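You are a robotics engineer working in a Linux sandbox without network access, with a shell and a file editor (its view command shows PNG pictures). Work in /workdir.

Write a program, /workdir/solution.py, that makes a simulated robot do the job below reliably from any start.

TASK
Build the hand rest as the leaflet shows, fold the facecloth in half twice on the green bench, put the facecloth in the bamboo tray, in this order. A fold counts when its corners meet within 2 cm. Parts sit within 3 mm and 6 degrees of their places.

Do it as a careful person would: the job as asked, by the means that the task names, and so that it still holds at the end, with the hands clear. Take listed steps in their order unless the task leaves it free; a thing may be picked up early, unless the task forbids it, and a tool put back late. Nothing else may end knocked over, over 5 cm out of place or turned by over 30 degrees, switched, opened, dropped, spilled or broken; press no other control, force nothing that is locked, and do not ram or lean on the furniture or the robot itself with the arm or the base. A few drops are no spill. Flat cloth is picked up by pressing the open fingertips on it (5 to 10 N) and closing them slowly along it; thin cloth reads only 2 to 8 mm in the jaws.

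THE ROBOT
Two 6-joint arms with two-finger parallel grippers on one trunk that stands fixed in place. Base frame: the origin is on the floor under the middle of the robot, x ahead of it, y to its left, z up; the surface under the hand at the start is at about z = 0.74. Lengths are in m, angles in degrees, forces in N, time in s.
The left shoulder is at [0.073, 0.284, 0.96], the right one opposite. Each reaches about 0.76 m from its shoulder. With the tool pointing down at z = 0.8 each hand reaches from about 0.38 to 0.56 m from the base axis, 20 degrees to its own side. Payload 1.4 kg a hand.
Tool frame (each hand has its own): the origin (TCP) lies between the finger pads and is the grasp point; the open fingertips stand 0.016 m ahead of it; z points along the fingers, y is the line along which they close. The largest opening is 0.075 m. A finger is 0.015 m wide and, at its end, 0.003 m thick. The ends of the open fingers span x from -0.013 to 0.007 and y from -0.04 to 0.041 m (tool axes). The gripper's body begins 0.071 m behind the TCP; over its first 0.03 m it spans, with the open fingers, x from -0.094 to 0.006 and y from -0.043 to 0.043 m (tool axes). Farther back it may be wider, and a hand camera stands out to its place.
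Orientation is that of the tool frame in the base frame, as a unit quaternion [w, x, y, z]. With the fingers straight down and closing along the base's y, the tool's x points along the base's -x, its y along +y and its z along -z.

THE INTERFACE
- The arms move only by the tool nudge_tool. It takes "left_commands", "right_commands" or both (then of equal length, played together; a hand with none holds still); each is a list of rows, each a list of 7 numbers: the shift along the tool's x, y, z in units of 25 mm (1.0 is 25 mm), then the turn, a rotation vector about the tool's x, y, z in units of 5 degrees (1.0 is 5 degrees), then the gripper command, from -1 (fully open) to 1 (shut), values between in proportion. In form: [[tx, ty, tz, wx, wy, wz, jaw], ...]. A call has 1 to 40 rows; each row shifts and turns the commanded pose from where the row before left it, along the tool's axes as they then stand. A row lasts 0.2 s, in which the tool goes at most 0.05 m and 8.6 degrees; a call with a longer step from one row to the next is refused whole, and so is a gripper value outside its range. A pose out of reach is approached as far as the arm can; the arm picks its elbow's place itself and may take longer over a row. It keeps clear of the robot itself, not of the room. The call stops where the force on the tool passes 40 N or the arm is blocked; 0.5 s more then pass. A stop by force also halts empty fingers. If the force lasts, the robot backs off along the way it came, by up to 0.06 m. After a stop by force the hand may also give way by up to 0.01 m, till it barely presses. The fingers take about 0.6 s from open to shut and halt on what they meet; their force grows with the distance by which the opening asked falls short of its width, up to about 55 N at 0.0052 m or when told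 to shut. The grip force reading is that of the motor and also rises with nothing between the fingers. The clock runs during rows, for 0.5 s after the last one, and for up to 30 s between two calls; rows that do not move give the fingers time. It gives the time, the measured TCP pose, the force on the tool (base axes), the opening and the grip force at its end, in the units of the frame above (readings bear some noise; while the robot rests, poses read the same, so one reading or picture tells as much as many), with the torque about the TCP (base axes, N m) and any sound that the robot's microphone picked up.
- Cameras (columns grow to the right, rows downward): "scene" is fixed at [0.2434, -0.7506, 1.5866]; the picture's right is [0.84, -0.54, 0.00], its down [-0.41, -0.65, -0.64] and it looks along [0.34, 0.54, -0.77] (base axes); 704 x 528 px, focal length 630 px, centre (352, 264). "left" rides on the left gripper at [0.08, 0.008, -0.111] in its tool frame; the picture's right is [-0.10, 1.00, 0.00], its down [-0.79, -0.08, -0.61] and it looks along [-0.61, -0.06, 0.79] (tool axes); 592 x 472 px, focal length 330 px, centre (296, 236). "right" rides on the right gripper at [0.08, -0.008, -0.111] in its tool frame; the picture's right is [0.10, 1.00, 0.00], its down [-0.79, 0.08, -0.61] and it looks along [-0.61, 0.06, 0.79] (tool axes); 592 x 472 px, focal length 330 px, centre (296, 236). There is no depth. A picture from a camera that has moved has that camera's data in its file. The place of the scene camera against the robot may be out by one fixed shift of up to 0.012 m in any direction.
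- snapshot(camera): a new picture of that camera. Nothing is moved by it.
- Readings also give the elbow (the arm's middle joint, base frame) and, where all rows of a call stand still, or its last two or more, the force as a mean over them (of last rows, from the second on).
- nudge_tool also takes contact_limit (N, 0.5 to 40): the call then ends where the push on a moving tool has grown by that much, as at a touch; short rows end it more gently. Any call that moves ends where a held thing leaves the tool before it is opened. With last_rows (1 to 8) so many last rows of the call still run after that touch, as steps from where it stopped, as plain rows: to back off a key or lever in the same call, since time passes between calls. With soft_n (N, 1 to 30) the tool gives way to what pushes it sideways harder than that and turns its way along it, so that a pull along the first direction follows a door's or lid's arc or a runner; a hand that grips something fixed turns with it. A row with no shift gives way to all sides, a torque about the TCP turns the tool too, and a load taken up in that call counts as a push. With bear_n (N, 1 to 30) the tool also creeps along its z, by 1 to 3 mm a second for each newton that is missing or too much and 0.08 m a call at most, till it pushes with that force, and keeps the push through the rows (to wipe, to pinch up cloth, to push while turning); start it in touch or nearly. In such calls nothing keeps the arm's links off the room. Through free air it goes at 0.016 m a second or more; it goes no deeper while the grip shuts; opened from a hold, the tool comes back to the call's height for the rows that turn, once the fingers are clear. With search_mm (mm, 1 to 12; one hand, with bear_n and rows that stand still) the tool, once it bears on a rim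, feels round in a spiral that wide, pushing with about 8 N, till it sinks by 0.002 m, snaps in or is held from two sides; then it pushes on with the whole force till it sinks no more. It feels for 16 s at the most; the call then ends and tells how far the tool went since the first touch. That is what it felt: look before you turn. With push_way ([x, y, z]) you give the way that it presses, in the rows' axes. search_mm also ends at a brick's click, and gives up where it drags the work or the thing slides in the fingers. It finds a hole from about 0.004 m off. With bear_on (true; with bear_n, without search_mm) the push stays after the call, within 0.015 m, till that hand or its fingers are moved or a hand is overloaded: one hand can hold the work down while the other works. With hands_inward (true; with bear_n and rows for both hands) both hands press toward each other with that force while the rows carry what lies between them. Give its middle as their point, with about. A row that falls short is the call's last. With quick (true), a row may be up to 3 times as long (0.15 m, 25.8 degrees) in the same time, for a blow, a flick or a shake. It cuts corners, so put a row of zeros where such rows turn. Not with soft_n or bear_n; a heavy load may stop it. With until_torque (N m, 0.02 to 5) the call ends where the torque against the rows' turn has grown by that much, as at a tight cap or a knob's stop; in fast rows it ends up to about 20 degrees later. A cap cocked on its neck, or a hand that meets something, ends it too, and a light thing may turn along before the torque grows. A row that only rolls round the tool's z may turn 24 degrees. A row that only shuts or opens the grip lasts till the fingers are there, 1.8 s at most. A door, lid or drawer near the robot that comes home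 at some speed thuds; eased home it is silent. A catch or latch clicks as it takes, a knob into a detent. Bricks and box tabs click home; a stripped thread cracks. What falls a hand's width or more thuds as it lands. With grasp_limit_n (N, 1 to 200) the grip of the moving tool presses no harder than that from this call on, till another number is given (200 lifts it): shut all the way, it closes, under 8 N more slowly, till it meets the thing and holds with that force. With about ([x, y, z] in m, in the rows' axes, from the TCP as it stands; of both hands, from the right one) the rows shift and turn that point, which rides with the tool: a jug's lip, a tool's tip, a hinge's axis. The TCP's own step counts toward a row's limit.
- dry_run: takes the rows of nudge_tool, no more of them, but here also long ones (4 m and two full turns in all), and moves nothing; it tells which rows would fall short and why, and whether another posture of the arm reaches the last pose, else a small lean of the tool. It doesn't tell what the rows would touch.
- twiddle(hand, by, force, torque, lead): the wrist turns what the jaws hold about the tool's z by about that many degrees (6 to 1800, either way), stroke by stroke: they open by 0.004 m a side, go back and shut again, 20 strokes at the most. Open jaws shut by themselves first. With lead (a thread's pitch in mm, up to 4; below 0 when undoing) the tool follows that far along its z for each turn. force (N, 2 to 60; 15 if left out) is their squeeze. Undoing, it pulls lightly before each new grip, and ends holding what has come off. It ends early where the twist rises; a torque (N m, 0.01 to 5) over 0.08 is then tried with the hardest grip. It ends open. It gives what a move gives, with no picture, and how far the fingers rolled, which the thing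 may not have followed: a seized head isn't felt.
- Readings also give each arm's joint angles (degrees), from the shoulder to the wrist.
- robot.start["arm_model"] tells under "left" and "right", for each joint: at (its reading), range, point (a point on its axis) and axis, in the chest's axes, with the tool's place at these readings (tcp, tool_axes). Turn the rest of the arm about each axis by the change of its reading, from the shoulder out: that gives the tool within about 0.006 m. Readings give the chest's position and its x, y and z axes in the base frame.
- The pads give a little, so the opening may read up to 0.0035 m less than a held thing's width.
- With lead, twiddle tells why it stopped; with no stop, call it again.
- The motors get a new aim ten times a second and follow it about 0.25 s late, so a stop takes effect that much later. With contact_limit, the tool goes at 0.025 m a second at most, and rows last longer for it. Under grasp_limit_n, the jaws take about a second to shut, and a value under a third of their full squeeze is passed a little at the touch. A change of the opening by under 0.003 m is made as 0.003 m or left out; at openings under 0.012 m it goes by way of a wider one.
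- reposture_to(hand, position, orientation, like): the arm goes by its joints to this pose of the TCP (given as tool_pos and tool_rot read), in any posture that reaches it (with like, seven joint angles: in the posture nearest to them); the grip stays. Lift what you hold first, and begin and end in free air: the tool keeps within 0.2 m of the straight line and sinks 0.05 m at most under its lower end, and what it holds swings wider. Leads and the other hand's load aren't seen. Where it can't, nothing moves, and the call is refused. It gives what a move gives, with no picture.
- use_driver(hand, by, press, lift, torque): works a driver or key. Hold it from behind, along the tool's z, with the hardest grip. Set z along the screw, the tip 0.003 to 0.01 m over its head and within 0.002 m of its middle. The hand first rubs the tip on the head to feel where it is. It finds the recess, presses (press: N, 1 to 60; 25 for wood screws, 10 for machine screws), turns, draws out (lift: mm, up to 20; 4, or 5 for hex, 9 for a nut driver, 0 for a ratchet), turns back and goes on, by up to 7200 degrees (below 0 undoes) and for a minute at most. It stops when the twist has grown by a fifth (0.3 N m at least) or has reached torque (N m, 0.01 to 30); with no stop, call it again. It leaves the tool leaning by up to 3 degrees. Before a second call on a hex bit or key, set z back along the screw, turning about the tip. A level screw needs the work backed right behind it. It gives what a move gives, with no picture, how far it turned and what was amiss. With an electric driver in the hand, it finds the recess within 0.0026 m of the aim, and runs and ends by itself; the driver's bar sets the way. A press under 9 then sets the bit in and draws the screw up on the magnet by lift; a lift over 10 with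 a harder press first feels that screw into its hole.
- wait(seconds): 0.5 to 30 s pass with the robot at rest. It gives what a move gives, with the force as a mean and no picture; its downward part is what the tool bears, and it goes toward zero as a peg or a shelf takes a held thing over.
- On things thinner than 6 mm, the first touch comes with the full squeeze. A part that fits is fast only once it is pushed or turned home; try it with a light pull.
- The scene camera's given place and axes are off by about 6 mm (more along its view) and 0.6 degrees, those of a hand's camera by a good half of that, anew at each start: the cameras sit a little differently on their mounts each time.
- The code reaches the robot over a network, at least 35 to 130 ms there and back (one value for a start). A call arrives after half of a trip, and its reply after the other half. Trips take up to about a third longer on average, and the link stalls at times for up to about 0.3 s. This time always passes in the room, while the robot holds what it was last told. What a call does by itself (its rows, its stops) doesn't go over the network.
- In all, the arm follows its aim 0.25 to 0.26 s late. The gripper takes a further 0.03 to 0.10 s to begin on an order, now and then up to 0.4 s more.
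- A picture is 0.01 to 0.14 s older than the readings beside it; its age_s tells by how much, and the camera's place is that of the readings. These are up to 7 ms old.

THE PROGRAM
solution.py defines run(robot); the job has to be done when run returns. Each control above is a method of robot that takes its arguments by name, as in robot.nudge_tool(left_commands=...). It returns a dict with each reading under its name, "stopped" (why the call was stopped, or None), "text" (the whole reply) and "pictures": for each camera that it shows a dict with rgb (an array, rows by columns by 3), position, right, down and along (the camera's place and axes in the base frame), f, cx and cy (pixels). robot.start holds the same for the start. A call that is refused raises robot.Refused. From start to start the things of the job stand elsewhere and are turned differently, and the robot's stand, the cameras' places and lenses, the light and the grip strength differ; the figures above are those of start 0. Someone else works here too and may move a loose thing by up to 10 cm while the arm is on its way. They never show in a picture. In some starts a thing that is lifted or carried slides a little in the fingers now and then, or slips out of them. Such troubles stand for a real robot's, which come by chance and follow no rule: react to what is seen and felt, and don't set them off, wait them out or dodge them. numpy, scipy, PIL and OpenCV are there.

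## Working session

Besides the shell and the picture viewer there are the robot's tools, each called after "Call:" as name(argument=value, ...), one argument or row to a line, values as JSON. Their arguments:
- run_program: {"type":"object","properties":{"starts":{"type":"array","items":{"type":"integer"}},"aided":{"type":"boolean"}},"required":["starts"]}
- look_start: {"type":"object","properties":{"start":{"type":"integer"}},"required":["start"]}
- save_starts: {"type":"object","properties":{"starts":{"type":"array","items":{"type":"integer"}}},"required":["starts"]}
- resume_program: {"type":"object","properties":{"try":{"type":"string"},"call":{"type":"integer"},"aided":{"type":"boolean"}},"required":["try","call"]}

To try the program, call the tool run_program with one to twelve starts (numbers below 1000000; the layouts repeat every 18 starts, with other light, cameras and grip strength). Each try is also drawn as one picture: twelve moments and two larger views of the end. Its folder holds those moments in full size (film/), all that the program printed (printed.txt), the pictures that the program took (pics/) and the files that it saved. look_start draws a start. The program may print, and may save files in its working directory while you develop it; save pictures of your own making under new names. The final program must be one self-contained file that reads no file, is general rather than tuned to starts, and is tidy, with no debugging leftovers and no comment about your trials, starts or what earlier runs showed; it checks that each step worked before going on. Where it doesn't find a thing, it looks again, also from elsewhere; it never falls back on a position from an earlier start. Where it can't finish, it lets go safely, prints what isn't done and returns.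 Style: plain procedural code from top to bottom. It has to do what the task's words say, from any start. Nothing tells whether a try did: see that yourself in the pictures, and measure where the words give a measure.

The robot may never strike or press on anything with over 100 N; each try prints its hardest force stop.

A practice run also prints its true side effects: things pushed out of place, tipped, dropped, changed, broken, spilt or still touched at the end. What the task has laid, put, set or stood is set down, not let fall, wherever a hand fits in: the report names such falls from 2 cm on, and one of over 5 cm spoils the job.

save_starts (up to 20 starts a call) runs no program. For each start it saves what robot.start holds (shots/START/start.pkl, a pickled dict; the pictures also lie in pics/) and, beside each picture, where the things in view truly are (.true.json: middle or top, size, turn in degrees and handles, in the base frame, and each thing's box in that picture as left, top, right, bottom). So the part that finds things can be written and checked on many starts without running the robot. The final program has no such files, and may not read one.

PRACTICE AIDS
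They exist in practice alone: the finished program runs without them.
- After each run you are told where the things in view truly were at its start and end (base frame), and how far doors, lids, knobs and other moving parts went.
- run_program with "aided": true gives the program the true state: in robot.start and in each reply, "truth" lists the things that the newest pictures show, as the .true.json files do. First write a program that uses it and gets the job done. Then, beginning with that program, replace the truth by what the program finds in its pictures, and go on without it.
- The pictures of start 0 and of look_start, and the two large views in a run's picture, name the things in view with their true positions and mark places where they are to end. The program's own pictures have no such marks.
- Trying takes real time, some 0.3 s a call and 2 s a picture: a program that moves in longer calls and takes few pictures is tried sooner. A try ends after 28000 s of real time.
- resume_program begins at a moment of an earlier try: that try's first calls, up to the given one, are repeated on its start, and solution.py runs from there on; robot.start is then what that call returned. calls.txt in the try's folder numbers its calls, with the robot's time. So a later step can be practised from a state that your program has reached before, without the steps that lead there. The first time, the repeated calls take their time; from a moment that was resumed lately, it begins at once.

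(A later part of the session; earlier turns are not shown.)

```bash
cd /workdir; sed -n 72,98p src/i_handle.py; cat src/i_then_fold.py src/j_stow.py src/k_job.py
```

```text
def four_corners(cloth):
    """The outline's outermost points along the two crossed lines on which it is longest, counterclockwise."""
    reach = cloth["outline"] @ np.array([way(heading) for heading in range(0, 360, 2)]).T
    first = reach.max(0).reshape(4, -1).sum(0).argmax()
    return cloth["outline"][reach.argmax(0)[first::45]]


def room_for(T, width):
    """How far the gripper at T keeps from the bench and all that stands on it."""
    at = apply(T, gripper_points(width))
    return min(clearance(at, obstacles()), (sample(S["distance"], cells(at)) + 0.2 * (at[:, 2] - BENCH_Z)).min() - 0.025)


def plan_pinch(hand, corner, inward, swing, leeway=10, grip=GRIPS[1], beside=None, toward=None):
    """Cost and pose of the best way to set one fingertip on the cloth's corner and the other, lower one outside it on the bench.
    swing: degrees between the way inward and that of the closing; beside: the other hand's pose; toward: a side for the tool to face."""
    spot = corner + (0.026 + 0.005 * abs(swing) / 45) * inward + grip["deeper"] * way(heading_of(inward) + swing)
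    tilt, plans = np.radians(grip["tilt"]), []
    for off in (d for d in range(-leeway, leeway + 1, 10) if abs(swing + d) < 56):
        closing = heading_of(inward) + swing + off
        p = np.array([*spot[:2], BENCH_Z]) + grip["width"] / 2 * (np.sin(tilt) * UP - np.cos(tilt) * way(closing))
        for heading in (closing + 90, closing - 90):
            for pitch in range(-25, 41, 5) if toward is None or way(heading) @ toward > 0 else ():
                R = turn(way(closing - 90), grip["tilt"]) @ down_pose(p, heading, pitch)[:3, :3]
                T = frame(R, p - TIP * R[:, 2])


# ---------------------------------------------------------------- folding

# A fold has its frame (x ahead, y left) at the corner where the right hand ends. length, across: the held edge; outward: the way
# to the crease; attitudes: each tool's heading, pitch and roll; grips: where the fingertips end, from the corners that they meet.
FOLDS = {1: dict(length=SIDE, across=np.array([1.0, 0, 0]), outward=np.array([0, 1.0, 0]),
                 attitudes=dict(left=(0, 0, -20), right=(0, 0, 30)), grips=dict(left=(-0.014, 0.011, 0.009), right=(0.015, 0.011, 0.009))),
         2: dict(length=SIDE / 2, across=np.array([0, 1.0, 0]), outward=np.array([1.0, 0, 0]),
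                 attitudes=dict(left=(-90, 38, 0), right=(90, 33, 0)), grips=dict(left=(0.02, -0.022, 0.016), right=(0.02, 0.022, 0.016)))}
LAY = ((0.005, 0.28), (0.055, 0.255), (0.098, 0.225), (0.155, 0.165), (0.2, 0.105), (0.155, 0.078), (0.105, 0.052))


def box_of(cloth):
    """The corners of the least rectangle round the cloth, in order."""
    box = cv2.boxPoints(cv2.minAreaRect(cloth["outline"][:, :2].astype(np.float32))).astype(float)
    box = np.column_stack([box, np.full(4, CLOTH_Z)])
    return in_order(box if np.cross(box[1] - box[0], box[2] - box[1])[2] > 0 else box[::-1], 5)


def stops_of(F, fold, out, z, width=None):
    """Each hand's place and attitude with the held edge this far outward and this high."""
    length, yaw = fold["length"], heading_of(F[:3, 0])
    width = width or length - 2 * INSET
    return {hand: (apply(F, (length + SIDES[hand][0] * width) / 2 * fold["across"] + out * fold["outward"] + z * UP), yaw + turned, *tilts)
            for hand, (turned, *tilts) in fold["attitudes"].items()}


def fold_cost(F, count):
    """How awkward it is to make the first or second fold at F, and to pinch the cloth there afterwards."""
    fold, yaw = FOLDS[count], heading_of(F[:3, 0])
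    cost = crowding(apply(F, [a * fold["across"] + b * fold["outward"] for a in np.linspace(0, fold["length"], 5) for b in (0, 0.2)]))
    for out, z in ((-0.015, 0.305), (0.195, 0.105), (0.0, 0.01)):
        stops = stops_of(F, fold, out, z)
        cost += sum(bother(hand, *stop) for hand, stop in stops.items())
        cost += 4000 * max(0, 0.015 - apart({hand: leaning(hand, *stop) for hand, stop in stops.items()}))
    pinches = {1: [("left", (-0.005, 0.13, -0.005), -90, 35, 12), ("right", (0.0, 0.01, -0.005), 90, 30, -12)],
               2: [("right", (0.005, 0.005, -0.005), 135, 0, -17)]}[count]
    return cost + 0.05 * (yaw - 5) ** 2 + 2 * sum(bother(hand, apply(F, p), yaw + turned, *tilts) for hand, p, turned, *tilts in pinches)


def fold_place(count):
    """The best frame for the first or second fold, found in steps of a centimetre and five degrees."""
    known = {}

    def place(x, y, yaw):
        return frame(turn(UP, 5 * yaw), [0.01 * x, 0.01 * y, CLOTH_Z])

    def cost(step):
        if step not in known:
            known[step] = fold_cost(place(*step), count)
        return known[step]
    best = min([(x, y, 1) for x in (30, 33) for y in (-2, 4, 10, 16)], key=cost)
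    for _ in range(20):
        best = min([best] + [tuple(best + sign * np.array(d)) for sign in (1, -1) for d in ((1, 0, 0), (0, 1, 0), (0, 0, 1), (1, 1, 0), (0, 1, -1))], key=cost)
    log('strip' if count == 1 else 'packet', np.array(best), round(cost(best)))  #dev
    return place(*best)


def hang(F, fold, offs):
    """Lift the held edge till the cloth hangs free and swing it to where the fold begins; gives the hands' distance, or None."""
    starts = {hand: tips(here(hand)) - offs[hand] for hand in HANDS}
    line, width = heading_of(starts["left"] - starts["right"]), np.linalg.norm((starts["left"] - starts["right"])[:2])
    ends, paths = stops_of(F, fold, -0.018, 0.305, width), {hand: [] for hand in HANDS}
    for s, t in ((0.02, 0), (0.1, 0), (0.25, 0), (0.6, 0), (0.9, 0), (1, 0.2), (1, 0.4), (1, 0.6), (1, 0.8), (1, 1)):
        p = starts["right"] + (ends["right"][0] - starts["right"]) * [t, t, s]
        across = way(line + t * wrap(heading_of(F[:3, :3] @ fold["across"]) - line))
        for hand, (_, heading, pitch, roll) in ends.items():
            paths[hand].append((p + offs[hand] + width * across * (hand == "left"), facing(hand) + t * wrap(heading - facing(hand)), pitch, t * roll))
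    return width if carry(paths, 0.12) else None


def find_marks(marks, reach):
    """Let each hand look for the corner that it is to meet; gives those that were seen."""
    seen = {hand: outermost(look(hand), corner, inward, reach, 0.004) for hand, (corner, inward) in marks.items()}
    log('  marks', [(None if p is None else mm(p - marks[hand][0])[:2].tolist(), opening(hand)) for hand, p in seen.items()])  #dev
    return {hand: p for hand, p in seen.items() if p is not None}


def land(F, fold, offs, width):
    """Bring the held corners down on the lower ones; False if these are not seen.
    Only the right hand sees its mark to the end; a mark that is not seen is taken to be as far off as the other."""
    across, outward, stops = F[:3, :3] @ fold["across"], F[:3, :3] @ fold["outward"], stops_of(F, fold, 0, 0)
    marks = {hand: (F[:3, 3] + offs[hand] + 0.01 * outward + fold["length"] * across * (hand == "left"), unit(outward - side * across))
             for hand, (side, _) in SIDES.items()}
    sighted = set()
    for back, z, hands, reach in ((0.035, 0.028, HANDS, 0.07), (0.012, 0.012, ["right"], 0.05), (0, 0, ["right"], 0.025)):
        seen = find_marks({hand: marks[hand] for hand in hands}, reach)
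        sighted |= set(seen)
        moved = next((p - marks[hand][0] for hand, p in seen.items()), 0)
        marks = {hand: (seen.get(hand, corner + moved * (hand not in sighted)), inward) for hand, (corner, inward) in marks.items()}
        ends = {hand: corner + F[:3, :3] @ fold["grips"][hand] for hand, (corner, _) in marks.items()}
        if fold["length"] < SIDE:
            ends["left"] += across * (width - (ends["left"] - offs["left"] - ends["right"] + offs["right"]) @ across)
        if back and not carry({hand: [(end + back * outward + z * UP, *stops[hand][1:])] for hand, end in ends.items()}, 0.07):
            return False
        snap('left', 'landing')  #dev
    if "right" not in sighted:
        return False
    for _ in range(2):
        glide({hand: [shifted(S["aim"][hand], end - tips(here(hand)))] for hand, end in ends.items()}, 0.04)
    log('  miss', [(mm(ends[hand] - tips(here(hand))).tolist(), opening(hand)) for hand in ends])  #dev
    cshow('over'); snap('right', 'landing')  #dev
    return True


def fold_over(count, F, offs):
    """Hang the held cloth, lay its lower half out from F and bring the held half back over it; True if it was let go in its place."""
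    fold = FOLDS[count]
    cshow('pinched')  #dev
    for _ in range(3):
        width = hang(F, fold, offs)
        if not width:
            break
        cshow('hang')  #dev
        rows = [stops_of(F, fold, out, z, width) for out, z in LAY]
        if not carry({hand: [(stops[hand][0] + offs[hand], *stops[hand][1:]) for stops in rows] for hand in HANDS}, 0.09):
            break
        cshow('laid')  #dev
        if land(F, fold, offs, width):
            let_go(HANDS, -F[:3, :3] @ fold["outward"])
            return True
        if not all(map(holds_cloth, HANDS)):
            break
    set_down(HANDS)
    return False


def first_fold(cloth):
    """Take the spread cloth by its near corners and fold it into a strip that lies lengthwise ahead; gives where it then lies."""
    corners, F = in_order(four_corners(cloth)), fold_place(1)
    offs = seize_pair(corners, (45, 45, 35), towards=dict.fromkeys(HANDS, axes_of(corners)[1]))
    return apply(F, [SIDE / 2, SIDE / 4, 0]) if offs and fold_over(1, F, offs) else cloth["middle"]


def second_fold(cloth):
    """Take both layers of the strip by its near corners and fold it across; gives where it then lies."""
    corners, F = box_of(cloth), fold_place(2)
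    ahead, left = axes_of(corners)
    beside = leaning("left", corners[3] + 0.01 * ahead - 0.03 * left, heading_of(-left), 35)
    offs = seize_pair(corners, (45, 45), HANDS[::-1], beside, dict(left=-left, right=left), leeway=0, grip=GRIPS[2])
    return apply(F, [SIDE / 4, SIDE / 4, 0]) if offs and fold_over(2, F, offs) else cloth["middle"]


# ---------------------------------------------------------------- the folded cloth into the tray

STOW_PATH = ((-0.125, 0.24), (-0.125, 0.2), (-0.1, 0.165), (-0.06, 0.13), (-0.015, 0.09), (0.035, 0.048), (0.07, 0.018))


def well():
    return tray() @ frame(np.eye(3), [*WELL_MIDDLE, WELL_FLOOR])


def plan_stow(hand, behind):
    """The diagonal of the well along which the hanging cloth is best laid, and the stops on the way.
    behind: degrees from the tool's heading to where the cloth lay."""
    plans = []
    for diagonal in range(45, 360, 90):
        onward = way(heading_of(well()[:3, 0]) + diagonal)
        heading = heading_of(-onward) - behind
        for tip in (0, 12, 24):
            stops = [(well()[:3, 3] + s * onward + z * UP, heading, 0, -np.sign(behind) * tip) for s, z in STOW_PATH]
            poses = [leaning(hand, *stop) for stop in stops[1::2] + stops[-1:]]
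            flaps = np.array([p + s * np.cross(UP, onward) - 0.07 * UP for p, *_ in stops[:4] for s in (-0.09, -0.05, 0.05, 0.09)])
            cost = 0.3 * tip + 1500 * max(0, 0.015 - gap_to(flaps, *rest_box()))
            cost += 15 * max(0, 5 - min(slack(hand, T) for T in poses)) + np.degrees(np.arccos(min(1, -poses[-1][2, 2]))) / 2
            cost += 3 * max(0, *[abs(wrap(heading - heading_of(stop[0] - S["arm"][hand]["base"]))) - 105 for stop in stops])
            poses.append(shifted(poses[-1], 0.02 * onward))
            cost += 3000 * max(0, 0.018 - min(gap_to(apply(T, gripper_points(0.05)), *rest_box()) for T in poses))
            plans.append((cost, onward, stops))
    log('  stow', [round(p[0]) for p in plans])  #dev
    return min(plans, key=lambda plan: plan[0])[1:]


def stow(hand, cloth):
    """Pinch all four layers where the cloth's corners meet, lift it, take it over and lay it out in the well;
    gives where it then lies."""
    corners = box_of(cloth)
    ahead, left = axes_of(corners)
    inward = unit(left + ahead)
    if seize(hand, corners[0], inward, (0, 0), 30, GRIPS[4]) is None:
        return cloth["middle"]
    cshow('pinched'); snap('right', 'held')  #dev
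    onward, stops = plan_stow(hand, wrap(heading_of(inward) - facing(hand)))
    start, end, base = tips(here(hand)), stops[0][0], S["arm"][hand]["base"]
    top = start + 0.06 * inward
    top = top - max(0, np.linalg.norm((top - base)[:2]) - 0.48) * unit((top - base) * [1, 1, 0]) + 0.225 * UP
    over_rest = beyond(np.linspace(top, end, 20), *rest_box()).min() < 0.07
    twists = wrap(facing(hand) - heading_of(top - base)), wrap(stops[0][1] - heading_of(end - base))
    path = [(start + (top - start) * s, facing(hand)) for s in (0.25, 0.5, 0.75, 1.0)]
    for s in np.linspace(0, 1, 7):
        p = top + s * (end - top)
        p[2] = BENCH_Z + 0.32 if over_rest else p[2]
        path.append((p, heading_of(p - base) + twists[0] + s * (twists[1] - twists[0]), 0, s * stops[0][3]))
    carry({hand: path}, 0.1)
    log('  lifted', opening(hand), over_rest); cshow('hang')  #dev
    carry({hand: stops}, 0.07)
    log('  laid', opening(hand), mm(tips(here(hand)) - stops[-1][0])); cshow('laid'); snap('right', 'held')  #dev
    let_go([hand], onward, 0.0, 0.05)
    return well()[:3, 3]


# ---------------------------------------------------------------- the job

def folds_in(cloth):
    """1 if the cloth lies as a neat strip, 2 if as a neat packet, else 0."""
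    corners = box_of(cloth)
    short, long = np.sort(np.linalg.norm(corners[:2] - corners[1:3], axis=1))
    log('BOX', mm([short, long]), round(cloth['area'] / (short * long), 2))  #dev
    if 0.13 < short < 0.18 and cloth["area"] > 0.84 * short * long:
        return 2 if long < 0.19 else int(0.275 < long < 0.33)
    return 0


def in_well(cloth):
    return beyond(cloth["outline"], well(), WELL_SIZE).max() < 0.012


def fold_twice(cloth):
    """Spread the cloth and fold it, step by step as it is then seen to lie; gives the folded cloth."""
    folds = 0
    for _ in range(16):
        cshow('state')  #dev
        where = None if folds else spread_out(cloth)
        if where is None:
            cloth = survey((second_fold if folds else first_fold)(cloth))
            cshow('folded')  #dev
            folds = folds_in(cloth)
            if not folds and S.get('hurry'): break  #dev
        else:
            cloth = survey(where)
        if folds == 2:
            return cloth
    raise Unfinished("the folds did not come out right")


def put_in_tray(hand, cloth):
    for _ in range(4):
        park(other(hand))
        overview(hand)
        cloth = survey(stow(hand, cloth))
        cshow('stowed'); log('OUT', mm([beyond(cloth["outline"], well(), WELL_SIZE).max()]))  #dev
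        if folds_in(cloth) != 2:
            raise Unfinished("the facecloth fell open")
        if in_well(cloth):
            return
    raise Unfinished("the facecloth does not lie in the well")


def clear_hands():
    """Set down whatever is held and take both hands out of the way."""
    set_down([hand for hand in HANDS if S["jaw"][hand] == 0 and 0.001 < opening(hand) < 0.015])
    for hand in HANDS:
        if S["jaw"][hand] == 0 and opening(hand) > 0.015:
            move(hand, shifted(S["aim"][hand], (BENCH_Z - tips(here(hand))[2]) * UP), speed=0.025, contact_limit=6)
            set_jaws(hand, min(opening(hand) + 0.014, MAX_OPENING), 3)
            rise(hand, 0.06)
        park(hand)


def run(robot):
    begin(robot)
    dev_begin(robot); S['hurry'] = True  #dev
    start_filter(robot.start)
    S.update(loose=[], built={}, bamboo={}, bench=0, cloth=None, pulls=0)
    to_do = ["build the hand rest", "fold the facecloth twice", "put the facecloth in the tray"]
    try:
        view = find_tray(robot.start)
        hand = view["hand"]
        note_parts(view)
        note_bench(chart(view))
        build_hand_rest(hand)
        to_do.pop(0)
        park(hand)
        meet_tray(other(hand))
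        cloth = fold_twice(survey())
        to_do.pop(0)
        put_in_tray(hand, cloth)
        to_do.pop(0)
    except (Unfinished, robot.Refused) as reason:
        print("Not done: %s (%s)." % (", ".join(to_do), reason))
        log('FAILED', reason)  #dev
    except Exception:  #dev
        import traceback; log('FAILED', traceback.format_exc()[-700:])  #dev
    clear_hands()
    cshow('end')  #dev
```

```bash
cd /workdir; sed -n '/^def plan_drag/,$p' src_v20/i_handle.py; grep -n "^def \|^[A-Z_]* = " src_v20/i_handle.py | head -70; cat src_v20/j_stow.py
```

```text
def plan_drag(F):
    """Cost and length of the best pull toward the robot for a strip that lies at F, so that its far end is within easy reach."""
    yaw, best = heading_of(F[:3, 0]), (np.inf, 0.0)
    for drag in np.arange(0, 0.151, 0.015):
        far = F @ frame(np.eye(3), [SIDE - drag, 0, 0])
        cost = 2500 * drag ** 2 + bother("right", apply(far, [-0.015, INSET, 0.016]), yaw + 90, 30)
        if cost < best[0]:
            cost += bother("right", apply(far, [0.02, INSET, 0.04]), yaw + 90, 30) + bother("right", far[:3, 3], yaw + 45, 0, 17)
            best = min(best, (cost + bother("left", apply(far, [-0.015, SIDE / 2 - INSET, 0.016]), yaw - 90, 30), drag))
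    return best


def strip_place():
    """Where the once folded cloth is to lie, lengthwise ahead of the robot: the frame of its near right corner."""
    known = {}

    def place(x, y, yaw):
        return frame(turn(UP, 5 * yaw), [0.01 * x, 0.01 * y, CLOTH_Z])

    def cost(step):
        if step not in known:
            F, yaw = place(*step), 5 * step[2]
            stops = [("left", (0.28, -0.011, 0.305), 0, 0, -20), ("left", (0.28, 0.01, 0.01), 0, 0, -20), ("left", (-0.002, 0.135, -0.005), -90, 30, 12),
                     ("right", (0.02, 0.195, 0.105), 0, 0, 30), ("right", (0.02, -0.01, 0.01), 0, 0, 30), ("right", (-0.002, 0.01, -0.005), 90, 30, -12)]
            known[step] = crowding(apply(F, [(a, b, 0) for a in np.linspace(0, SIDE, 5) for b in (0, 0.2)])) + 0.05 * (yaw - 10) ** 2
            gap = apart({hand: leaning(hand, apply(F, [a, 0.15, 0.15]), yaw, 0, roll) for hand, a, roll in (("left", 0.28, -20), ("right", 0.02, 30))})
            known[step] += 4000 * max(0, 0.018 - gap) + plan_drag(F)[0] + sum(bother(hand, apply(F, p), yaw + turned, *tilts) for hand, p, turned, *tilts in stops)
        return known[step]
    best = min([(x, y, 1) for x in (29, 34) for y in (-2, 4, 10, 16)], key=cost)
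    for _ in range(20):
        best = min([best] + [tuple(best + sign * np.array(d)) for sign in (1, -1) for d in ((1, 0, 0), (0, 1, 0), (0, 0, 1), (1, 1, 0), (0, 1, -1))], key=cost)
    log('strip', best, round(cost(best)), 'drag', np.round(plan_drag(place(*best)), 3))  #dev
    return place(*best)


def four_corners(cloth):
    """The outline's outermost points along the two crossed lines on which it is longest, counterclockwise."""
    reach = cloth["outline"] @ np.array([way(heading) for heading in range(0, 360, 2)]).T
    first = reach.max(0).reshape(4, -1).sum(0).argmax()
    return cloth["outline"][reach.argmax(0)[first::45]]


def room_for(T, width):
    """How far the gripper at T keeps from the bench and all that stands on it."""
    at = apply(T, gripper_points(width))
    return min(clearance(at, obstacles()), (sample(S["distance"], cells(at)) + 0.2 * (at[:, 2] - BENCH_Z)).min() - 0.025)


def plan_pinch(hand, corner, inward, swing, leeway=10, grip=GRIPS[1], beside=None, toward=None):
    """Cost and pose of the best way to set one fingertip on the cloth's corner and the other, lower one outside it on the bench.
    swing: degrees between the way inward and that of the closing; beside: the other hand's pose; toward: a side for the tool to face."""
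    spot = corner + (0.026 + 0.005 * abs(swing) / 45) * inward + grip["deeper"] * way(heading_of(inward) + swing)
    tilt, plans = np.radians(grip["tilt"]), []
    for off in (d for d in range(-leeway, leeway + 1, 10) if abs(swing + d) < 56):
        closing = heading_of(inward) + swing + off
        p = np.array([*spot[:2], BENCH_Z]) + grip["width"] / 2 * (np.sin(tilt) * UP - np.cos(tilt) * way(closing))
        for heading in (closing + 90, closing - 90):
            for pitch in range(-25, 41, 5) if toward is None or way(heading) @ toward > 0 else ():
                R = turn(way(closing - 90), grip["tilt"]) @ down_pose(p, heading, pitch)[:3, :3]
                T = frame(R, p - TIP * R[:, 2])
                reach = min(slack(hand, T), slack(hand, shifted(T, 0.06 * UP)) + 3)
                plans.append((off * off / 60 + abs(pitch) + 15 * max(0, 8 - reach) + 0.03 * abs(joints(hand, T)[0][5]), T))
    best = (np.inf, None)
    for cost, T in sorted(plans, key=lambda plan: plan[0]):
        if cost < best[0]:
            room = room_for(shifted(T, 0.017 * UP), grip["width"] + 0.01)
            if beside is not None:
                room = min(room, *[apart({hand: shifted(T, lift * UP), other(hand): beside}) + 0.002 for lift in (0, 0.03, 0.07)])
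            best = min(best, (cost + 1e4 * max(0, 0.012 - room), T), key=lambda plan: plan[0])
    return best


def apart(poses):
    """The gap between the two arms."""
    clouds = []
    for hand, T in poses.items():
        links, axes = joint_axes(hand, T)
        parts = ((apply(T, gripper_points(0.045)), 0.01), (walk(links[2:5], 0.03)[0], 0.05), (walk(links[1:3], 0.03)[0], 0.07),
                 (links[4] - np.outer([0.025, 0.05], axes[4]), 0.06))
        clouds.append(np.vstack([np.column_stack([points, np.full(len(points), radius)]) for points, radius in parts]))
    a, b = clouds
    return (np.linalg.norm(a[:, None, :3] - b[:, :3], axis=2) - a[:, None, 3] - b[:, 3]).min()


def hover(hand, T):
    """Go above a pinch and look."""
    above = leaning(hand, tips(T) + 0.07 * UP, heading_of(-T[:3, 0]))
    travel(hand, shifted(T, 0.07 * UP) if slack(hand, shifted(T, 0.07 * UP)) > 0 else above, width=MAX_OPENING, speed=0.25)
    return look(hand)


def outermost(view, p, inward, reach=0.05, margin=0.0):
    """The cloth's outermost point near p in this picture; None if the cloth does not end there, or within margin of what is hidden."""
    cloth = cloth_in(chart(view))
    if not cloth:
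        return None
    off = cloth["outline"] - p
    best = cloth["outline"][(off @ inward + 0.25 * np.linalg.norm(off, axis=1) + 9 * (np.linalg.norm(off, axis=1) > reach)).argmin()]
    cut_off = (np.linalg.norm(cloth["hidden"] - best, axis=1) < margin).any()
    return best if np.linalg.norm(best - p) < reach - 0.005 and not cut_off else None


def pressing(hand, force):
    """The command under which the soft arm presses this much harder with its fingertips, without sliding."""
    points, axes = joint_axes(hand, pose(hand))
    torques = (np.cross(tips(pose(hand)) - points, -force * UP) * axes).sum(1)
    return bent(hand, S["aim"][hand], torques / STIFFNESS)


def push(hand):
    return S["now"][hand + "_contact_force"][2]


def touch(hand, T):
    """Come down on T till the fingertips bear lightly; False if the hand does not get there."""
    for height in (0.025, 0.012, 0.010):
        if height > 0.01 or np.linalg.norm((tips(here(hand)) - tips(T))[:2]) > 0.002:
            correct(hand, shifted(T, height * UP))
    if np.linalg.norm(tips(here(hand)) - tips(T)) > 0.03:
        return False
    free = push(hand)
    for step in ((tips(here(hand)) - tips(T))[2] + 0.002, 0.005, 0.005, 0.006, 0.006, 0.006):
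        before = pose(hand)[2, 3]
        move(hand, shifted(S["aim"][hand], -step * UP), speed=0.04)
        if push(hand) > max(free, 0) + 1.5 and before - pose(hand)[2, 3] < step - 0.0025:
            break
    return True


def pinch(hand, T, inward, grip, force):
    """Press the open fingertips on the cloth, close them slowly and lift a little; True if the cloth is held.
    Meanwhile the hand goes inward and sinks, so that the outer finger slides along the bench."""
    closing, width = T[:3, 1] * np.sign(T[:3, 1] @ inward), grip["width"]
    slide = width * (grip["draw"] * closing * [1, 1, 0] - 0.3 * closing[2] * UP)
    S["jaw"][hand] = width
    if not touch(hand, T):
        return False
    light, touched, lacking = S["aim"][hand], pose(hand), force - push(hand)
    move(hand, pressing(hand, lacking if lacking < -3 else max(lacking, 1.5)), speed=0.04)
    stages = np.linspace(0, 1, 8)[1:]
    play({hand: [shifted(S["aim"][hand], s * slide) for s in stages]}, {hand: width * (1 - stages)})
    set_jaws(hand, 0.0)
    log('  shut', hand, mm(tips(here(hand)) - tips(T)), S['now'][hand + '_contact_force'], opening(hand))  #dev
    if opening(hand) < 0.003 and grip["tilt"] < 7:
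        feel_bench(hand, BENCH_Z + 0.001)
    eased = shifted(light, pose(hand)[:3, 3] - touched[:3, 3])
    move(hand, eased, shifted(eased, 0.01 * UP), speed=0.05)
    return opening(hand) > grip["least"]


def holds_cloth(hand):
    return opening(hand) > 0.001


def glide(legs, speed, widths=None):
    """Move the hands through their commanded poses, pushed aside or up wherever a gripper would come near the hand rest."""
    paths, (B, size) = route(legs, speed), rest_box()
    for hand, path in paths.items():
        clouds = [apply(true_pose(hand, T), gripper_points(0.05)) for T in path]
        tip = apply(inverse(B), tips(path[np.argmin([gap_to(cloud, B, size) for cloud in clouds])]))
        aside = B[:3, :3] @ unit((tip - np.clip(tip, -np.array(size) / 2, np.array(size) / 2)) * [1, 1, 0])
        needs, away = min((([next((d for d in np.arange(0, 0.15, 0.003) if gap_to(cloud + d * v, B, size) > 0.014), 0.15) for cloud in clouds], v)
                           for v in (aside, UP)), key=lambda option: max(option[0]))
        if max(needs): log('  STEERED', hand, mm([max(needs), needs[-1]]), away.round(1))  #dev
        rows = np.arange(len(path))
        shifts = np.minimum((needs - 0.008 * np.abs(rows - rows[:, None])).max(1), 0.008 * (rows + 1))
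        paths[hand] = [shifted(T, d * away) for T, d in zip(path, shifts)]
    return play(paths, widths and {hand: np.linspace(*widths[hand], len(path)) for hand, path in paths.items()})


def let_go(hands, onward=(0, 0, 0), sweep_by=0.015, width=0.04):
    """Open the fingers and lift them off the cloth; onward: the way in which the held edge is to fall."""
    if not hands:
        return
    aims = {hand: true_pose(hand, S["aim"][hand]) for hand in hands}
    aside = {hand: T[:3, 1] * np.sign(T[:3, 1] @ onward) for hand, T in aims.items()}

    def moved(hand, more=0.0):
        shift = width / 2 * aside[hand] * [1, 1, np.sign(aside[hand][2])] + more
        return reading_for(hand, within_reach(hand, shifted(aims[hand], shift)))
    glide({hand: [moved(hand)] for hand in hands}, 0.04, {hand: np.maximum([0.012, width], S["jaw"][hand]) for hand in hands})
    cshow('opened')  #dev
    glide({hand: [moved(hand, sweep_by * np.array(onward) + z * UP) for z in (0.02, 0.065)] for hand in hands}, 0.07)
    for hand in hands:
        rise(hand, aims[hand][2, 3] + 0.04 - here(hand)[2, 3])


def carry(paths, speed=0.1):
    """Take the fingertips of each hand through its places, each with the tool's attitude; True if all went well."""
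    reply = glide({hand: [reading_for(hand, leaning(hand, *stop)) for stop in path] for hand, path in paths.items()}, speed)
    arrived = all(np.linalg.norm(tips(here(hand)) - path[-1][0]) < 0.04 for hand, path in paths.items())
    return arrived and not reply["stopped"] and all(map(holds_cloth, paths))


def set_down(hands):
    """Lower what is held to the bench where the hands are, and let it go."""
    for _ in range(2):
        places = {hand: tips(here(hand)) for hand in hands}
        if any(holds_cloth(hand) and p[2] > CLOTH_Z + 0.03 for hand, p in places.items()):
            carry({hand: [([max(p[0], 0.26), p[1], CLOTH_Z + 0.02], facing(hand))] for hand, p in places.items()})
    let_go(hands)


def facing(hand):
    """The heading of a hand's tool, were it stood upright."""
    R = here(hand)[:3, :3]
    return heading_of(-Rotation.align_vectors([-UP], [R[:, 2]])[0].as_matrix() @ R[:, 0])


def target_for(corners, inertia=1500):
    """The square to spread the cloth on, as a place for each of its corners; inertia weighs the way there."""
    places, cost = S["squares"]
    ways = np.array([((places - np.roll(corners, -k, 0)) ** 2).sum((1, 2)) for k in range(4)])
    total = cost + inertia * ways.min(0)
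    for _ in range(12):
        best = total.argmin()
        if plan_pair(places[best])[0] < 50:
            break
        total += 15 * (np.linalg.norm(places - places[best], axis=2).max(1) < 0.035)
    log('target', places[best].mean(0)[:2], 'cost', round(cost[best]), 'of', round(cost.min()))  #dev
    return np.roll(places[best], ways[:, best].argmin(), 0)


def seize(hand, corner, inward, swings, leeway=10, grip=GRIPS[1], **options):
    """Find a corner of the cloth from above and pinch it, trying each swing in turn.
    Gives where this hand saw the corner, or None if it holds nothing."""
    for swing, (force, steeper) in zip(swings, ((7, 0), (9, 3), (9, -2))):
        tried = dict(grip, tilt=grip["tilt"] + steeper)
        cost, T = plan_pinch(hand, corner, inward, swing, leeway, tried, **options)
        seen = outermost(hover(hand, T), corner, inward) if cost < 200 else corner
        log('  seize', hand, round(cost), None if seen is None else mm(seen - corner)[:2])  #dev
        if seen is None:
            break
        T, corner = shifted(T, seen - corner), seen
        gap = apart({hand: T, other(hand): here(other(hand))})
        if cost >= 200 or min(room_for(shifted(T, 0.017 * UP), grip["width"]), gap) < 0.008 or slack(hand, T) < 3:
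            cost, T = plan_pinch(hand, corner, inward, swing, leeway, tried, **options)
            log('  replanned', round(cost))  #dev
        if cost < 130:
            if pinch(hand, T, way(heading_of(inward) + swing), tried, force):
                return seen
            let_go([hand], -inward, 0.0)
    return None


def stroke(hand, start, end):
    """Fingertip places and headings along a straight stroke over the bench."""
    points = [(start + s * (end - start)) * [1, 1, 0] + (BENCH_Z + 0.003) * UP for s in np.linspace(0, 1, 5)]
    return [(p, heading_of(p - S["arm"][hand]["base"])) for p in points]


def pull(hand, start, end):
    """Set the shut fingertips on the cloth and slide it along the bench."""
    park(other(hand))
    poses = [leaning(hand, *stop) for stop in stroke(hand, start, end)]
    travel(hand, leaning(hand, start + 0.07 * UP, heading_of(-poses[0][:3, 0])), width=0.0, speed=0.25)
    if touch(hand, poses[0]):
        press = (S["aim"][hand] - reading_for(hand, poses[0]))[2, 3] - 0.002
        glide({hand: [shifted(reading_for(hand, T), press * UP) for T in poses]}, 0.07)
        log('  pulled', hand, mm(press * UP)[2], mm(tips(here(hand)) - end), S['now'][hand + '_contact_force'])  #dev
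    rise(hand, 0.05)


def axes_of(corners):
    """The directions ahead and to the left along the sides of a four-cornered piece."""
    ahead, left = corners[1] + corners[2] - corners[0] - corners[3], corners[2] + corners[3] - corners[0] - corners[1]
    ahead = unit(unit(ahead) + np.cross(unit(left), UP))
    return ahead, np.cross(UP, ahead)


def in_order(corners, ahead=-20):
    """The corners as near right, far right, far left and near left."""
    return max((np.roll(corners, k, 0) for k in range(4)), key=lambda c: axes_of(c)[0] @ way(ahead))


def plan_pair(corners):
    """Cost of pinching the two near corners from the front, and the right hand's pose for it."""
< truncated lines 278-283 >
..., T


def seize_pair(corners, swings, **options):
    """Pinch both near corners; gives where each hand saw its own, or None with both hands empty."""
    ahead, left = axes_of(corners)
    seen, beside = {}, plan_pair(corners)[1]
    park("right")
    for hand, (side, near, _) in SIDES.items():
        seen[hand] = seize(hand, corners[near], unit(ahead - side * left), side * np.array(swings), beside=beside, **options)
        beside = here(hand)
        if seen[hand] is None:
            let_go(list(seen)[:-1], -ahead, 0.0)
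            return None
    return seen


def hang_and_lay(corners, square):
    """Lift the cloth by its near corners till it hangs free, and lay it out on the square."""
    seen = seize_pair(corners, (45, 0, -45))
    if not seen:
        return
    ahead, left = axes_of(square)
    width = min(np.linalg.norm(corners[0] - corners[3]) + 0.01, SIDE) - 2 * INSET - 0.004
    rise, lay = {}, {}
    for hand, (side, near, _) in SIDES.items():
        start, heading = tips(here(hand)), facing(hand)
        middle = square.mean(0) + side * width / 2 * left + (seen[hand] - corners[near]) * [0.5, 0.5, 0]
        turned = wrap(heading_of(left * np.sign(here(hand)[:3, 1] @ (ahead - side * left))) + 180 - heading)
        pitch = -10 * side * np.sign(way(heading + turned) @ left)
        top = middle - 0.185 * ahead + 0.305 * UP
        rise[hand] = [(start + (top - start) * [s ** 2, s ** 2, s], heading + s * turned, pitch) for s in np.linspace(0, 1, 7)[1:]]
        lay[hand] = [(middle + s * ahead + z * UP, heading + turned, pitch)
                     for s, z in ((-0.165, 0.28), (-0.115, 0.255), (-0.07, 0.225), (-0.01, 0.165), (0.045, 0.105), (0.1, 0.045), (0.135, 0.008))]
        log('  turn', hand, round(heading), round(turned))  #dev
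    if carry(rise, 0.12) or any(map(holds_cloth, HANDS)) and tips(here("left"))[2] > CLOTH_Z + 0.15:
        if carry(lay, 0.1):
            return let_go(HANDS, ahead)
    set_down(HANDS)


def is_flat(cloth, corners):
    sides = np.linalg.norm(corners - np.roll(corners, 1, 0), axis=1)
    diagonals = np.linalg.norm(corners[:2] - corners[2:], axis=1) / np.sqrt(2)
    size = np.sqrt(cloth["area"])
    log('shape', (sides * 1000).round(), (diagonals * 1000).round(), 'area', round(size * 1000))  #dev
    return size > SIDE - 0.014 and sides.min() > size - 0.018 and diagonals.min() > size - 0.014


def spread_out(cloth):
    """One step toward a flat cloth; gives the place where it then lies, or None if it is ready to be folded."""
    corners = in_order(four_corners(cloth))
    flat, handy = is_flat(cloth, corners), plan_pair(corners)[0] < 80
    if handy and flat and strain("right", corners[1]) + strain("left", corners[2]) < 50:
        return None
    S["pulls"] += 1
    if handy and np.linalg.norm(corners[0] - corners[3]) > min(0.21, 0.27 - 0.02 * S["pulls"]):
        S["pulls"] = 0
        square = in_order(target_for(corners, 0))
        hang_and_lay(corners, square)
        return square.mean(0)
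    goals, plans = target_for(corners), []
    for corner, goal, weight in zip(corners, goals, (1, 0.3, 0.3, 1)):
        inward = unit(cloth["middle"] - corner)
        need = weight * ((corner - goal) @ inward + 0.5 * np.linalg.norm(goal - corner))
        start = spot_on(cloth, corner)
        for hand in HANDS:
            cost = sum(bother(hand, *stop) for stop in stroke(hand, start, start + goal - corner)[::2])
            plans.append((cost / 8000 - need + 0.01 * (hand != nearest_hand(cloth["middle"])), hand, start, start + goal - corner))
    log('pull', [round(1000 * p[0]) for p in plans], *[np.round(x[:2], 2) for x in min(plans, key=lambda plan: plan[0])[2:]])  #dev
    pull(*min(plans, key=lambda plan: plan[0])[1:])
    return (cloth["middle"] + goals.mean(0)) / 2


def spot_on(cloth, corner):
    """The place nearest to a corner that lies well on the cloth."""
    spots = places(np.argwhere(cv2.erode(cloth["mask"], disc(0.018)))[:, ::-1])
    return spots[np.linalg.norm(spots - corner, axis=1).argmin()] if len(spots) else cloth["middle"]


def find_marks(marks, reach):
    """Let each hand look for the corner that it is to meet; gives those that were seen."""
    seen = {hand: outermost(look(hand), corner, inward, reach, 0.004) for hand, (corner, inward) in marks.items()}
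    log('  marks', [(None if p is None else mm(p - marks[hand][0])[:2].tolist(), opening(hand)) for hand, p in seen.items()])  #dev
    return {hand: p for hand, p in seen.items() if p is not None}


def land(marks, aim, attitudes, onward):
    """Bring the held corners down on their marks and let the held edge fall onward; aim gives the fingertips' places for the marks.
    Only the right hand sees its mark to the end; a mark that is not seen is taken to be as far off as the other."""
    sighted = set()
    for back, z, hands, reach in ((0.035, 0.028, HANDS, 0.07), (0.012, 0.012, ["right"], 0.05), (0, 0, ["right"], 0.025)):
        seen = find_marks({hand: marks[hand] for hand in hands}, reach)
        sighted |= set(seen)
        moved = next((p - marks[hand][0] for hand, p in seen.items()), 0)
        marks = {hand: (seen.get(hand, corner + moved * (hand not in sighted)), inward) for hand, (corner, inward) in marks.items()}
        ends = aim({hand: corner for hand, (corner, _) in marks.items()})
        if back and not carry({hand: [(end - back * onward + z * UP, *attitudes[hand])] for hand, end in ends.items()}, 0.07):
            return set_down(HANDS)
        snap('left', 'landing')  #dev
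    for _ in range(2):
        glide({hand: [shifted(S["aim"][hand], end - tips(here(hand)))] for hand, end in ends.items()}, 0.04)
    log('  miss', [(mm(ends[hand] - tips(here(hand))).tolist(), opening(hand)) for hand in ends])  #dev
    cshow('over'); snap('right', 'landing')  #dev
    let_go(HANDS, onward)


def first_fold(cloth, F):
    """Hang the cloth by its near corners, swing it a quarter round, lay half of it out to the left and fold the rest back.
    F: the frame of the corner where the right hand is to end."""
    corners = in_order(four_corners(cloth))
    ahead, left, yaw = F[:3, 0], F[:3, 1], heading_of(F[:3, 0])
    if not seize_pair(corners, (45, 45, 35), toward=axes_of(corners)[1]):
        return
    cshow('pinched')  #dev
    starts, rolls = {hand: tips(here(hand)) for hand in HANDS}, dict(left=-20, right=30)
    line, width = heading_of(starts["left"] - starts["right"]), np.linalg.norm(starts["left"] - starts["right"])
    along = dict(left=(SIDE + width) / 2, right=(SIDE - width) / 2)
    top = apply(F, [along["right"], -0.018, 0.305])
    swing = {hand: [] for hand in HANDS}
    for s, t in [(0.02, 0), (0.1, 0), (0.25, 0), (0.6, 0), (0.9, 0), (1, 0.2), (1, 0.4), (1, 0.6), (1, 0.8), (1, 1)]:
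        p, heading = starts["right"] + (top - starts["right"]) * [t, t, s], line + t * wrap(yaw - line)
        for hand in HANDS:
            swing[hand].append((p + width * way(heading) * (hand == "left"), heading + (1 - t) * wrap(facing(hand) - line), 0, t * rolls[hand]))
    attitudes = {hand: (yaw, 0, rolls[hand]) for hand in HANDS}
    lay = {hand: [(apply(F, [along[hand], b, z]), *attitudes[hand]) for b, z in
                  ((0.005, 0.28), (0.055, 0.255), (0.098, 0.225), (0.155, 0.165), (0.2, 0.105), (0.155, 0.078), (0.105, 0.052))] for hand in HANDS}
    if not carry(swing, 0.12):
        return set_down(HANDS)
    cshow('hang')  #dev
    if not carry(lay, 0.09):
        return set_down(HANDS)
    cshow('laid')  #dev
    marks = dict(left=(apply(F, [SIDE, 0.01, 0]), unit(left - ahead)), right=(apply(F, [0, 0.01, 0]), unit(left + ahead)))
    grips = dict(left=(-0.009, 0.012, 0.009), right=(0.021, 0.009, 0.009))
    land(marks, lambda seen: {hand: seen[hand] + F[:3, :3] @ grips[hand] for hand in HANDS}, attitudes, -left)


def box_of(cloth):
    """The corners of the least rectangle round the cloth, in order."""
    box = cv2.boxPoints(cv2.minAreaRect(cloth["outline"][:, :2].astype(np.float32))).astype(float)
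    box = np.column_stack([box, np.full(4, CLOTH_Z)])
    return in_order(box if np.cross(box[1] - box[0], box[2] - box[1])[2] > 0 else box[::-1], 5)


def second_fold(cloth):
    """Pinch both layers at the two near corners of the strip, draw it nearer and take them over onto the far ones."""
    corners = box_of(cloth)
    ahead, left = axes_of(corners)
    drag = plan_drag(frame(turn(UP, heading_of(ahead)), corners[0]))[1]
    park("left")
    beside, attitudes = leaning("left", corners[3] + INSET * (ahead - left), heading_of(-left), 30), {}
    for hand in ("right", "left"):
        side, near, _ = SIDES[hand]
        if seize(hand, corners[near], unit(ahead - side * left), [side * 45] * 2, 0, GRIPS[2], beside=beside, toward=-side * left) is None:
            return let_go(list(attitudes), -ahead, 0.0)
        beside = here(hand)
        attitudes[hand] = heading_of(-side * left), np.degrees(np.arcsin(-side * beside[:3, 2] @ left))
    cshow('pinched')  #dev
    starts = {hand: tips(here(hand)) * [1, 1, 0] + CLOTH_Z * UP for hand in HANDS}
    length = (corners[1] - starts["right"]) @ ahead - drag
    lift = [(0, 0.04 + 0.3 * drag), (0, 0.055 + drag)] if drag else [(0.01, 0.025), (0.05, 0.06)]
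    arc = lift + [(max(length - 0.17, 0), 0.07 + 0.4 * drag), (length - 0.125, 0.065), (length - 0.085, 0.04)]
    log('  drag', drag, length, [round(a[1]) for a in attitudes.values()])  #dev
    if not carry({hand: [(starts[hand] + s * ahead + z * UP, *attitudes[hand]) for s, z in arc] for hand in HANDS}, 0.08):
        return set_down(HANDS)
    cshow('laid')  #dev

    def aim(seen):
        end = seen["right"] + 0.016 * UP - 0.014 * ahead + 0.016 * left
        skew = np.clip((seen["left"] - seen["right"]) @ ahead, -0.015, 0.015)
        return dict(right=end, left=end + left * ((starts["left"] - starts["right"]) @ left) + skew * ahead)
    land({hand: (corners[far] - drag * ahead, -unit(ahead + side * left)) for hand, (side, _, far) in SIDES.items()}, aim, attitudes, ahead)
5:SIDE = 0.298
6:STIFFNESS = np.array([80.0, 80.0, 80.0, 10.0, 10.0, 10.0])
7:QUARTERS = np.array([[-1, -1, 0], [1, -1, 0], [1, 1, 0], [-1, 1, 0]]) / 2
8:INSET = 0.022
11:GRIPS = {1: dict(width=0.04, deeper=0.0, tilt=3, draw=0.3, least=0.001),
14:SIDES = dict(left=(1, 3, 2), right=(-1, 0, 1))
17:def tips(T):
21:def leaning(hand, p, heading, pitch=0.0, roll=0.0):
35:def bother(hand, p, *attitude):
43:def strain(hand, points):
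50:def beyond(points, T, size):
55:def crowding(points):
64:def squares():
74:def plan_drag(F):
86:def strip_place():
109:def four_corners(cloth):
116:def room_for(T, width):
122:def plan_pinch(hand, corner, inward, swing, leeway=10, grip=GRIPS[1], beside=None, toward=None):
146:def apart(poses):
158:def hover(hand, T):
165:def outermost(view, p, inward, reach=0.05, margin=0.0):
176:def pressing(hand, force):
183:def push(hand):
187:def touch(hand, T):
203:def pinch(hand, T, inward, grip, force):
224:def holds_cloth(hand):
228:def glide(legs, speed, widths=None):
244:def let_go(hands, onward=(0, 0, 0), sweep_by=0.015, width=0.04):
261:def carry(paths, speed=0.1):
268:def set_down(hands):
277:def facing(hand):
283:def target_for(corners, inertia=1500):
297:def seize(hand, corner, inward, swings, leeway=10, grip=GRIPS[1], **options):
319:def stroke(hand, start, end):
325:def pull(hand, start, end):
337:def axes_of(corners):
344:def in_order(corners, ahead=-20):
349:def plan_pair(corners):
359:def seize_pair(corners, swings, **options):
373:def hang_and_lay(corners, square):
397:def is_flat(cloth, corners):
405:def spread_out(cloth):
430:def spot_on(cloth, corner):
436:def find_marks(marks, reach):
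443:def land(marks, aim, attitudes, onward):
463:def first_fold(cloth, F):
494:def box_of(cloth):
501:def second_fold(cloth):


# ---------------------------------------------------------------- the folded cloth into the tray

STOW_PATH = ((-0.125, 0.24), (-0.125, 0.2), (-0.1, 0.165), (-0.06, 0.13), (-0.015, 0.09), (0.035, 0.048), (0.07, 0.018))


def well():
    return tray() @ frame(np.eye(3), [*WELL_MIDDLE, WELL_FLOOR])


def plan_stow(hand, behind):
    """The diagonal of the well along which the hanging cloth is best laid, and the stops on the way.
    behind: degrees from the tool's heading to where the cloth lay."""
    plans = []
    for diagonal in S.get("diagonals") or range(45, 360, 90):
        onward = way(heading_of(well()[:3, 0]) + diagonal)
        heading = heading_of(-onward) - behind
        for tip in (0, 12, 24):
            stops = [(well()[:3, 3] + s * onward + z * UP, heading, 0, -np.sign(behind) * tip) for s, z in STOW_PATH]
            poses = [leaning(hand, *stop) for stop in stops[1::2] + stops[-1:]]
            flaps = np.array([p + s * np.cross(UP, onward) - 0.07 * UP for p, *_ in stops[:4] for s in (-0.09, -0.05, 0.05, 0.09)])
            cost = 0.3 * tip + 1500 * max(0, 0.015 - gap_to(flaps, *rest_box()))
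            cost += 15 * max(0, 5 - min(slack(hand, T) for T in poses)) + np.degrees(np.arccos(min(1, -poses[-1][2, 2]))) / 2
            cost += 3 * max(0, *[abs(wrap(heading - heading_of(stop[0] - S["arm"][hand]["base"]))) - 105 for stop in stops])
            poses.append(shifted(poses[-1], 0.02 * onward))
            cost += 3000 * max(0, 0.018 - min(gap_to(apply(T, gripper_points(0.05)), *rest_box()) for T in poses))
            plans.append((cost, onward, stops))
    log('  stow', [round(p[0]) for p in plans])  #dev
    return min(plans, key=lambda plan: plan[0])[1:]


def stow(hand, cloth):
    """Pinch all four layers where the cloth's corners meet, lift it, take it over and lay it out in the well."""
    corners = box_of(cloth)
    ahead, left = axes_of(corners)
    inward = unit(left - ahead)
    if seize(hand, corners[1], inward, (0, 0), 30, GRIPS[4]) is None:
        return
    cshow('pinched'); snap('right', 'held')  #dev
    onward, stops = plan_stow(hand, wrap(heading_of(inward) - facing(hand)))
    start, end, base = tips(here(hand)), stops[0][0], S["arm"][hand]["base"]
    top = start + 0.06 * inward
    top = top - max(0, np.linalg.norm((top - base)[:2]) - 0.48) * unit((top - base) * [1, 1, 0]) + 0.225 * UP
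    over_rest = beyond(np.linspace(top, end, 20), *rest_box()).min() < 0.07
    twists = wrap(facing(hand) - heading_of(top - base)), wrap(stops[0][1] - heading_of(end - base))
    path = [(start + (top - start) * s, facing(hand)) for s in (0.25, 0.5, 0.75, 1.0)]
    for s in np.linspace(0, 1, 7):
        p = top + s * (end - top)
        p[2] = BENCH_Z + 0.32 if over_rest else p[2]
        path.append((p, heading_of(p - base) + twists[0] + s * (twists[1] - twists[0]), 0, s * stops[0][3]))
    carry({hand: path}, 0.1)
    log('  lifted', opening(hand), over_rest); cshow('hang')  #dev
    carry({hand: stops}, 0.07)
    log('  laid', opening(hand), mm(tips(here(hand)) - stops[-1][0])); cshow('laid'); snap('right', 'held')  #dev
    let_go([hand], onward, *S.get('release', (0.0, 0.05)))
```

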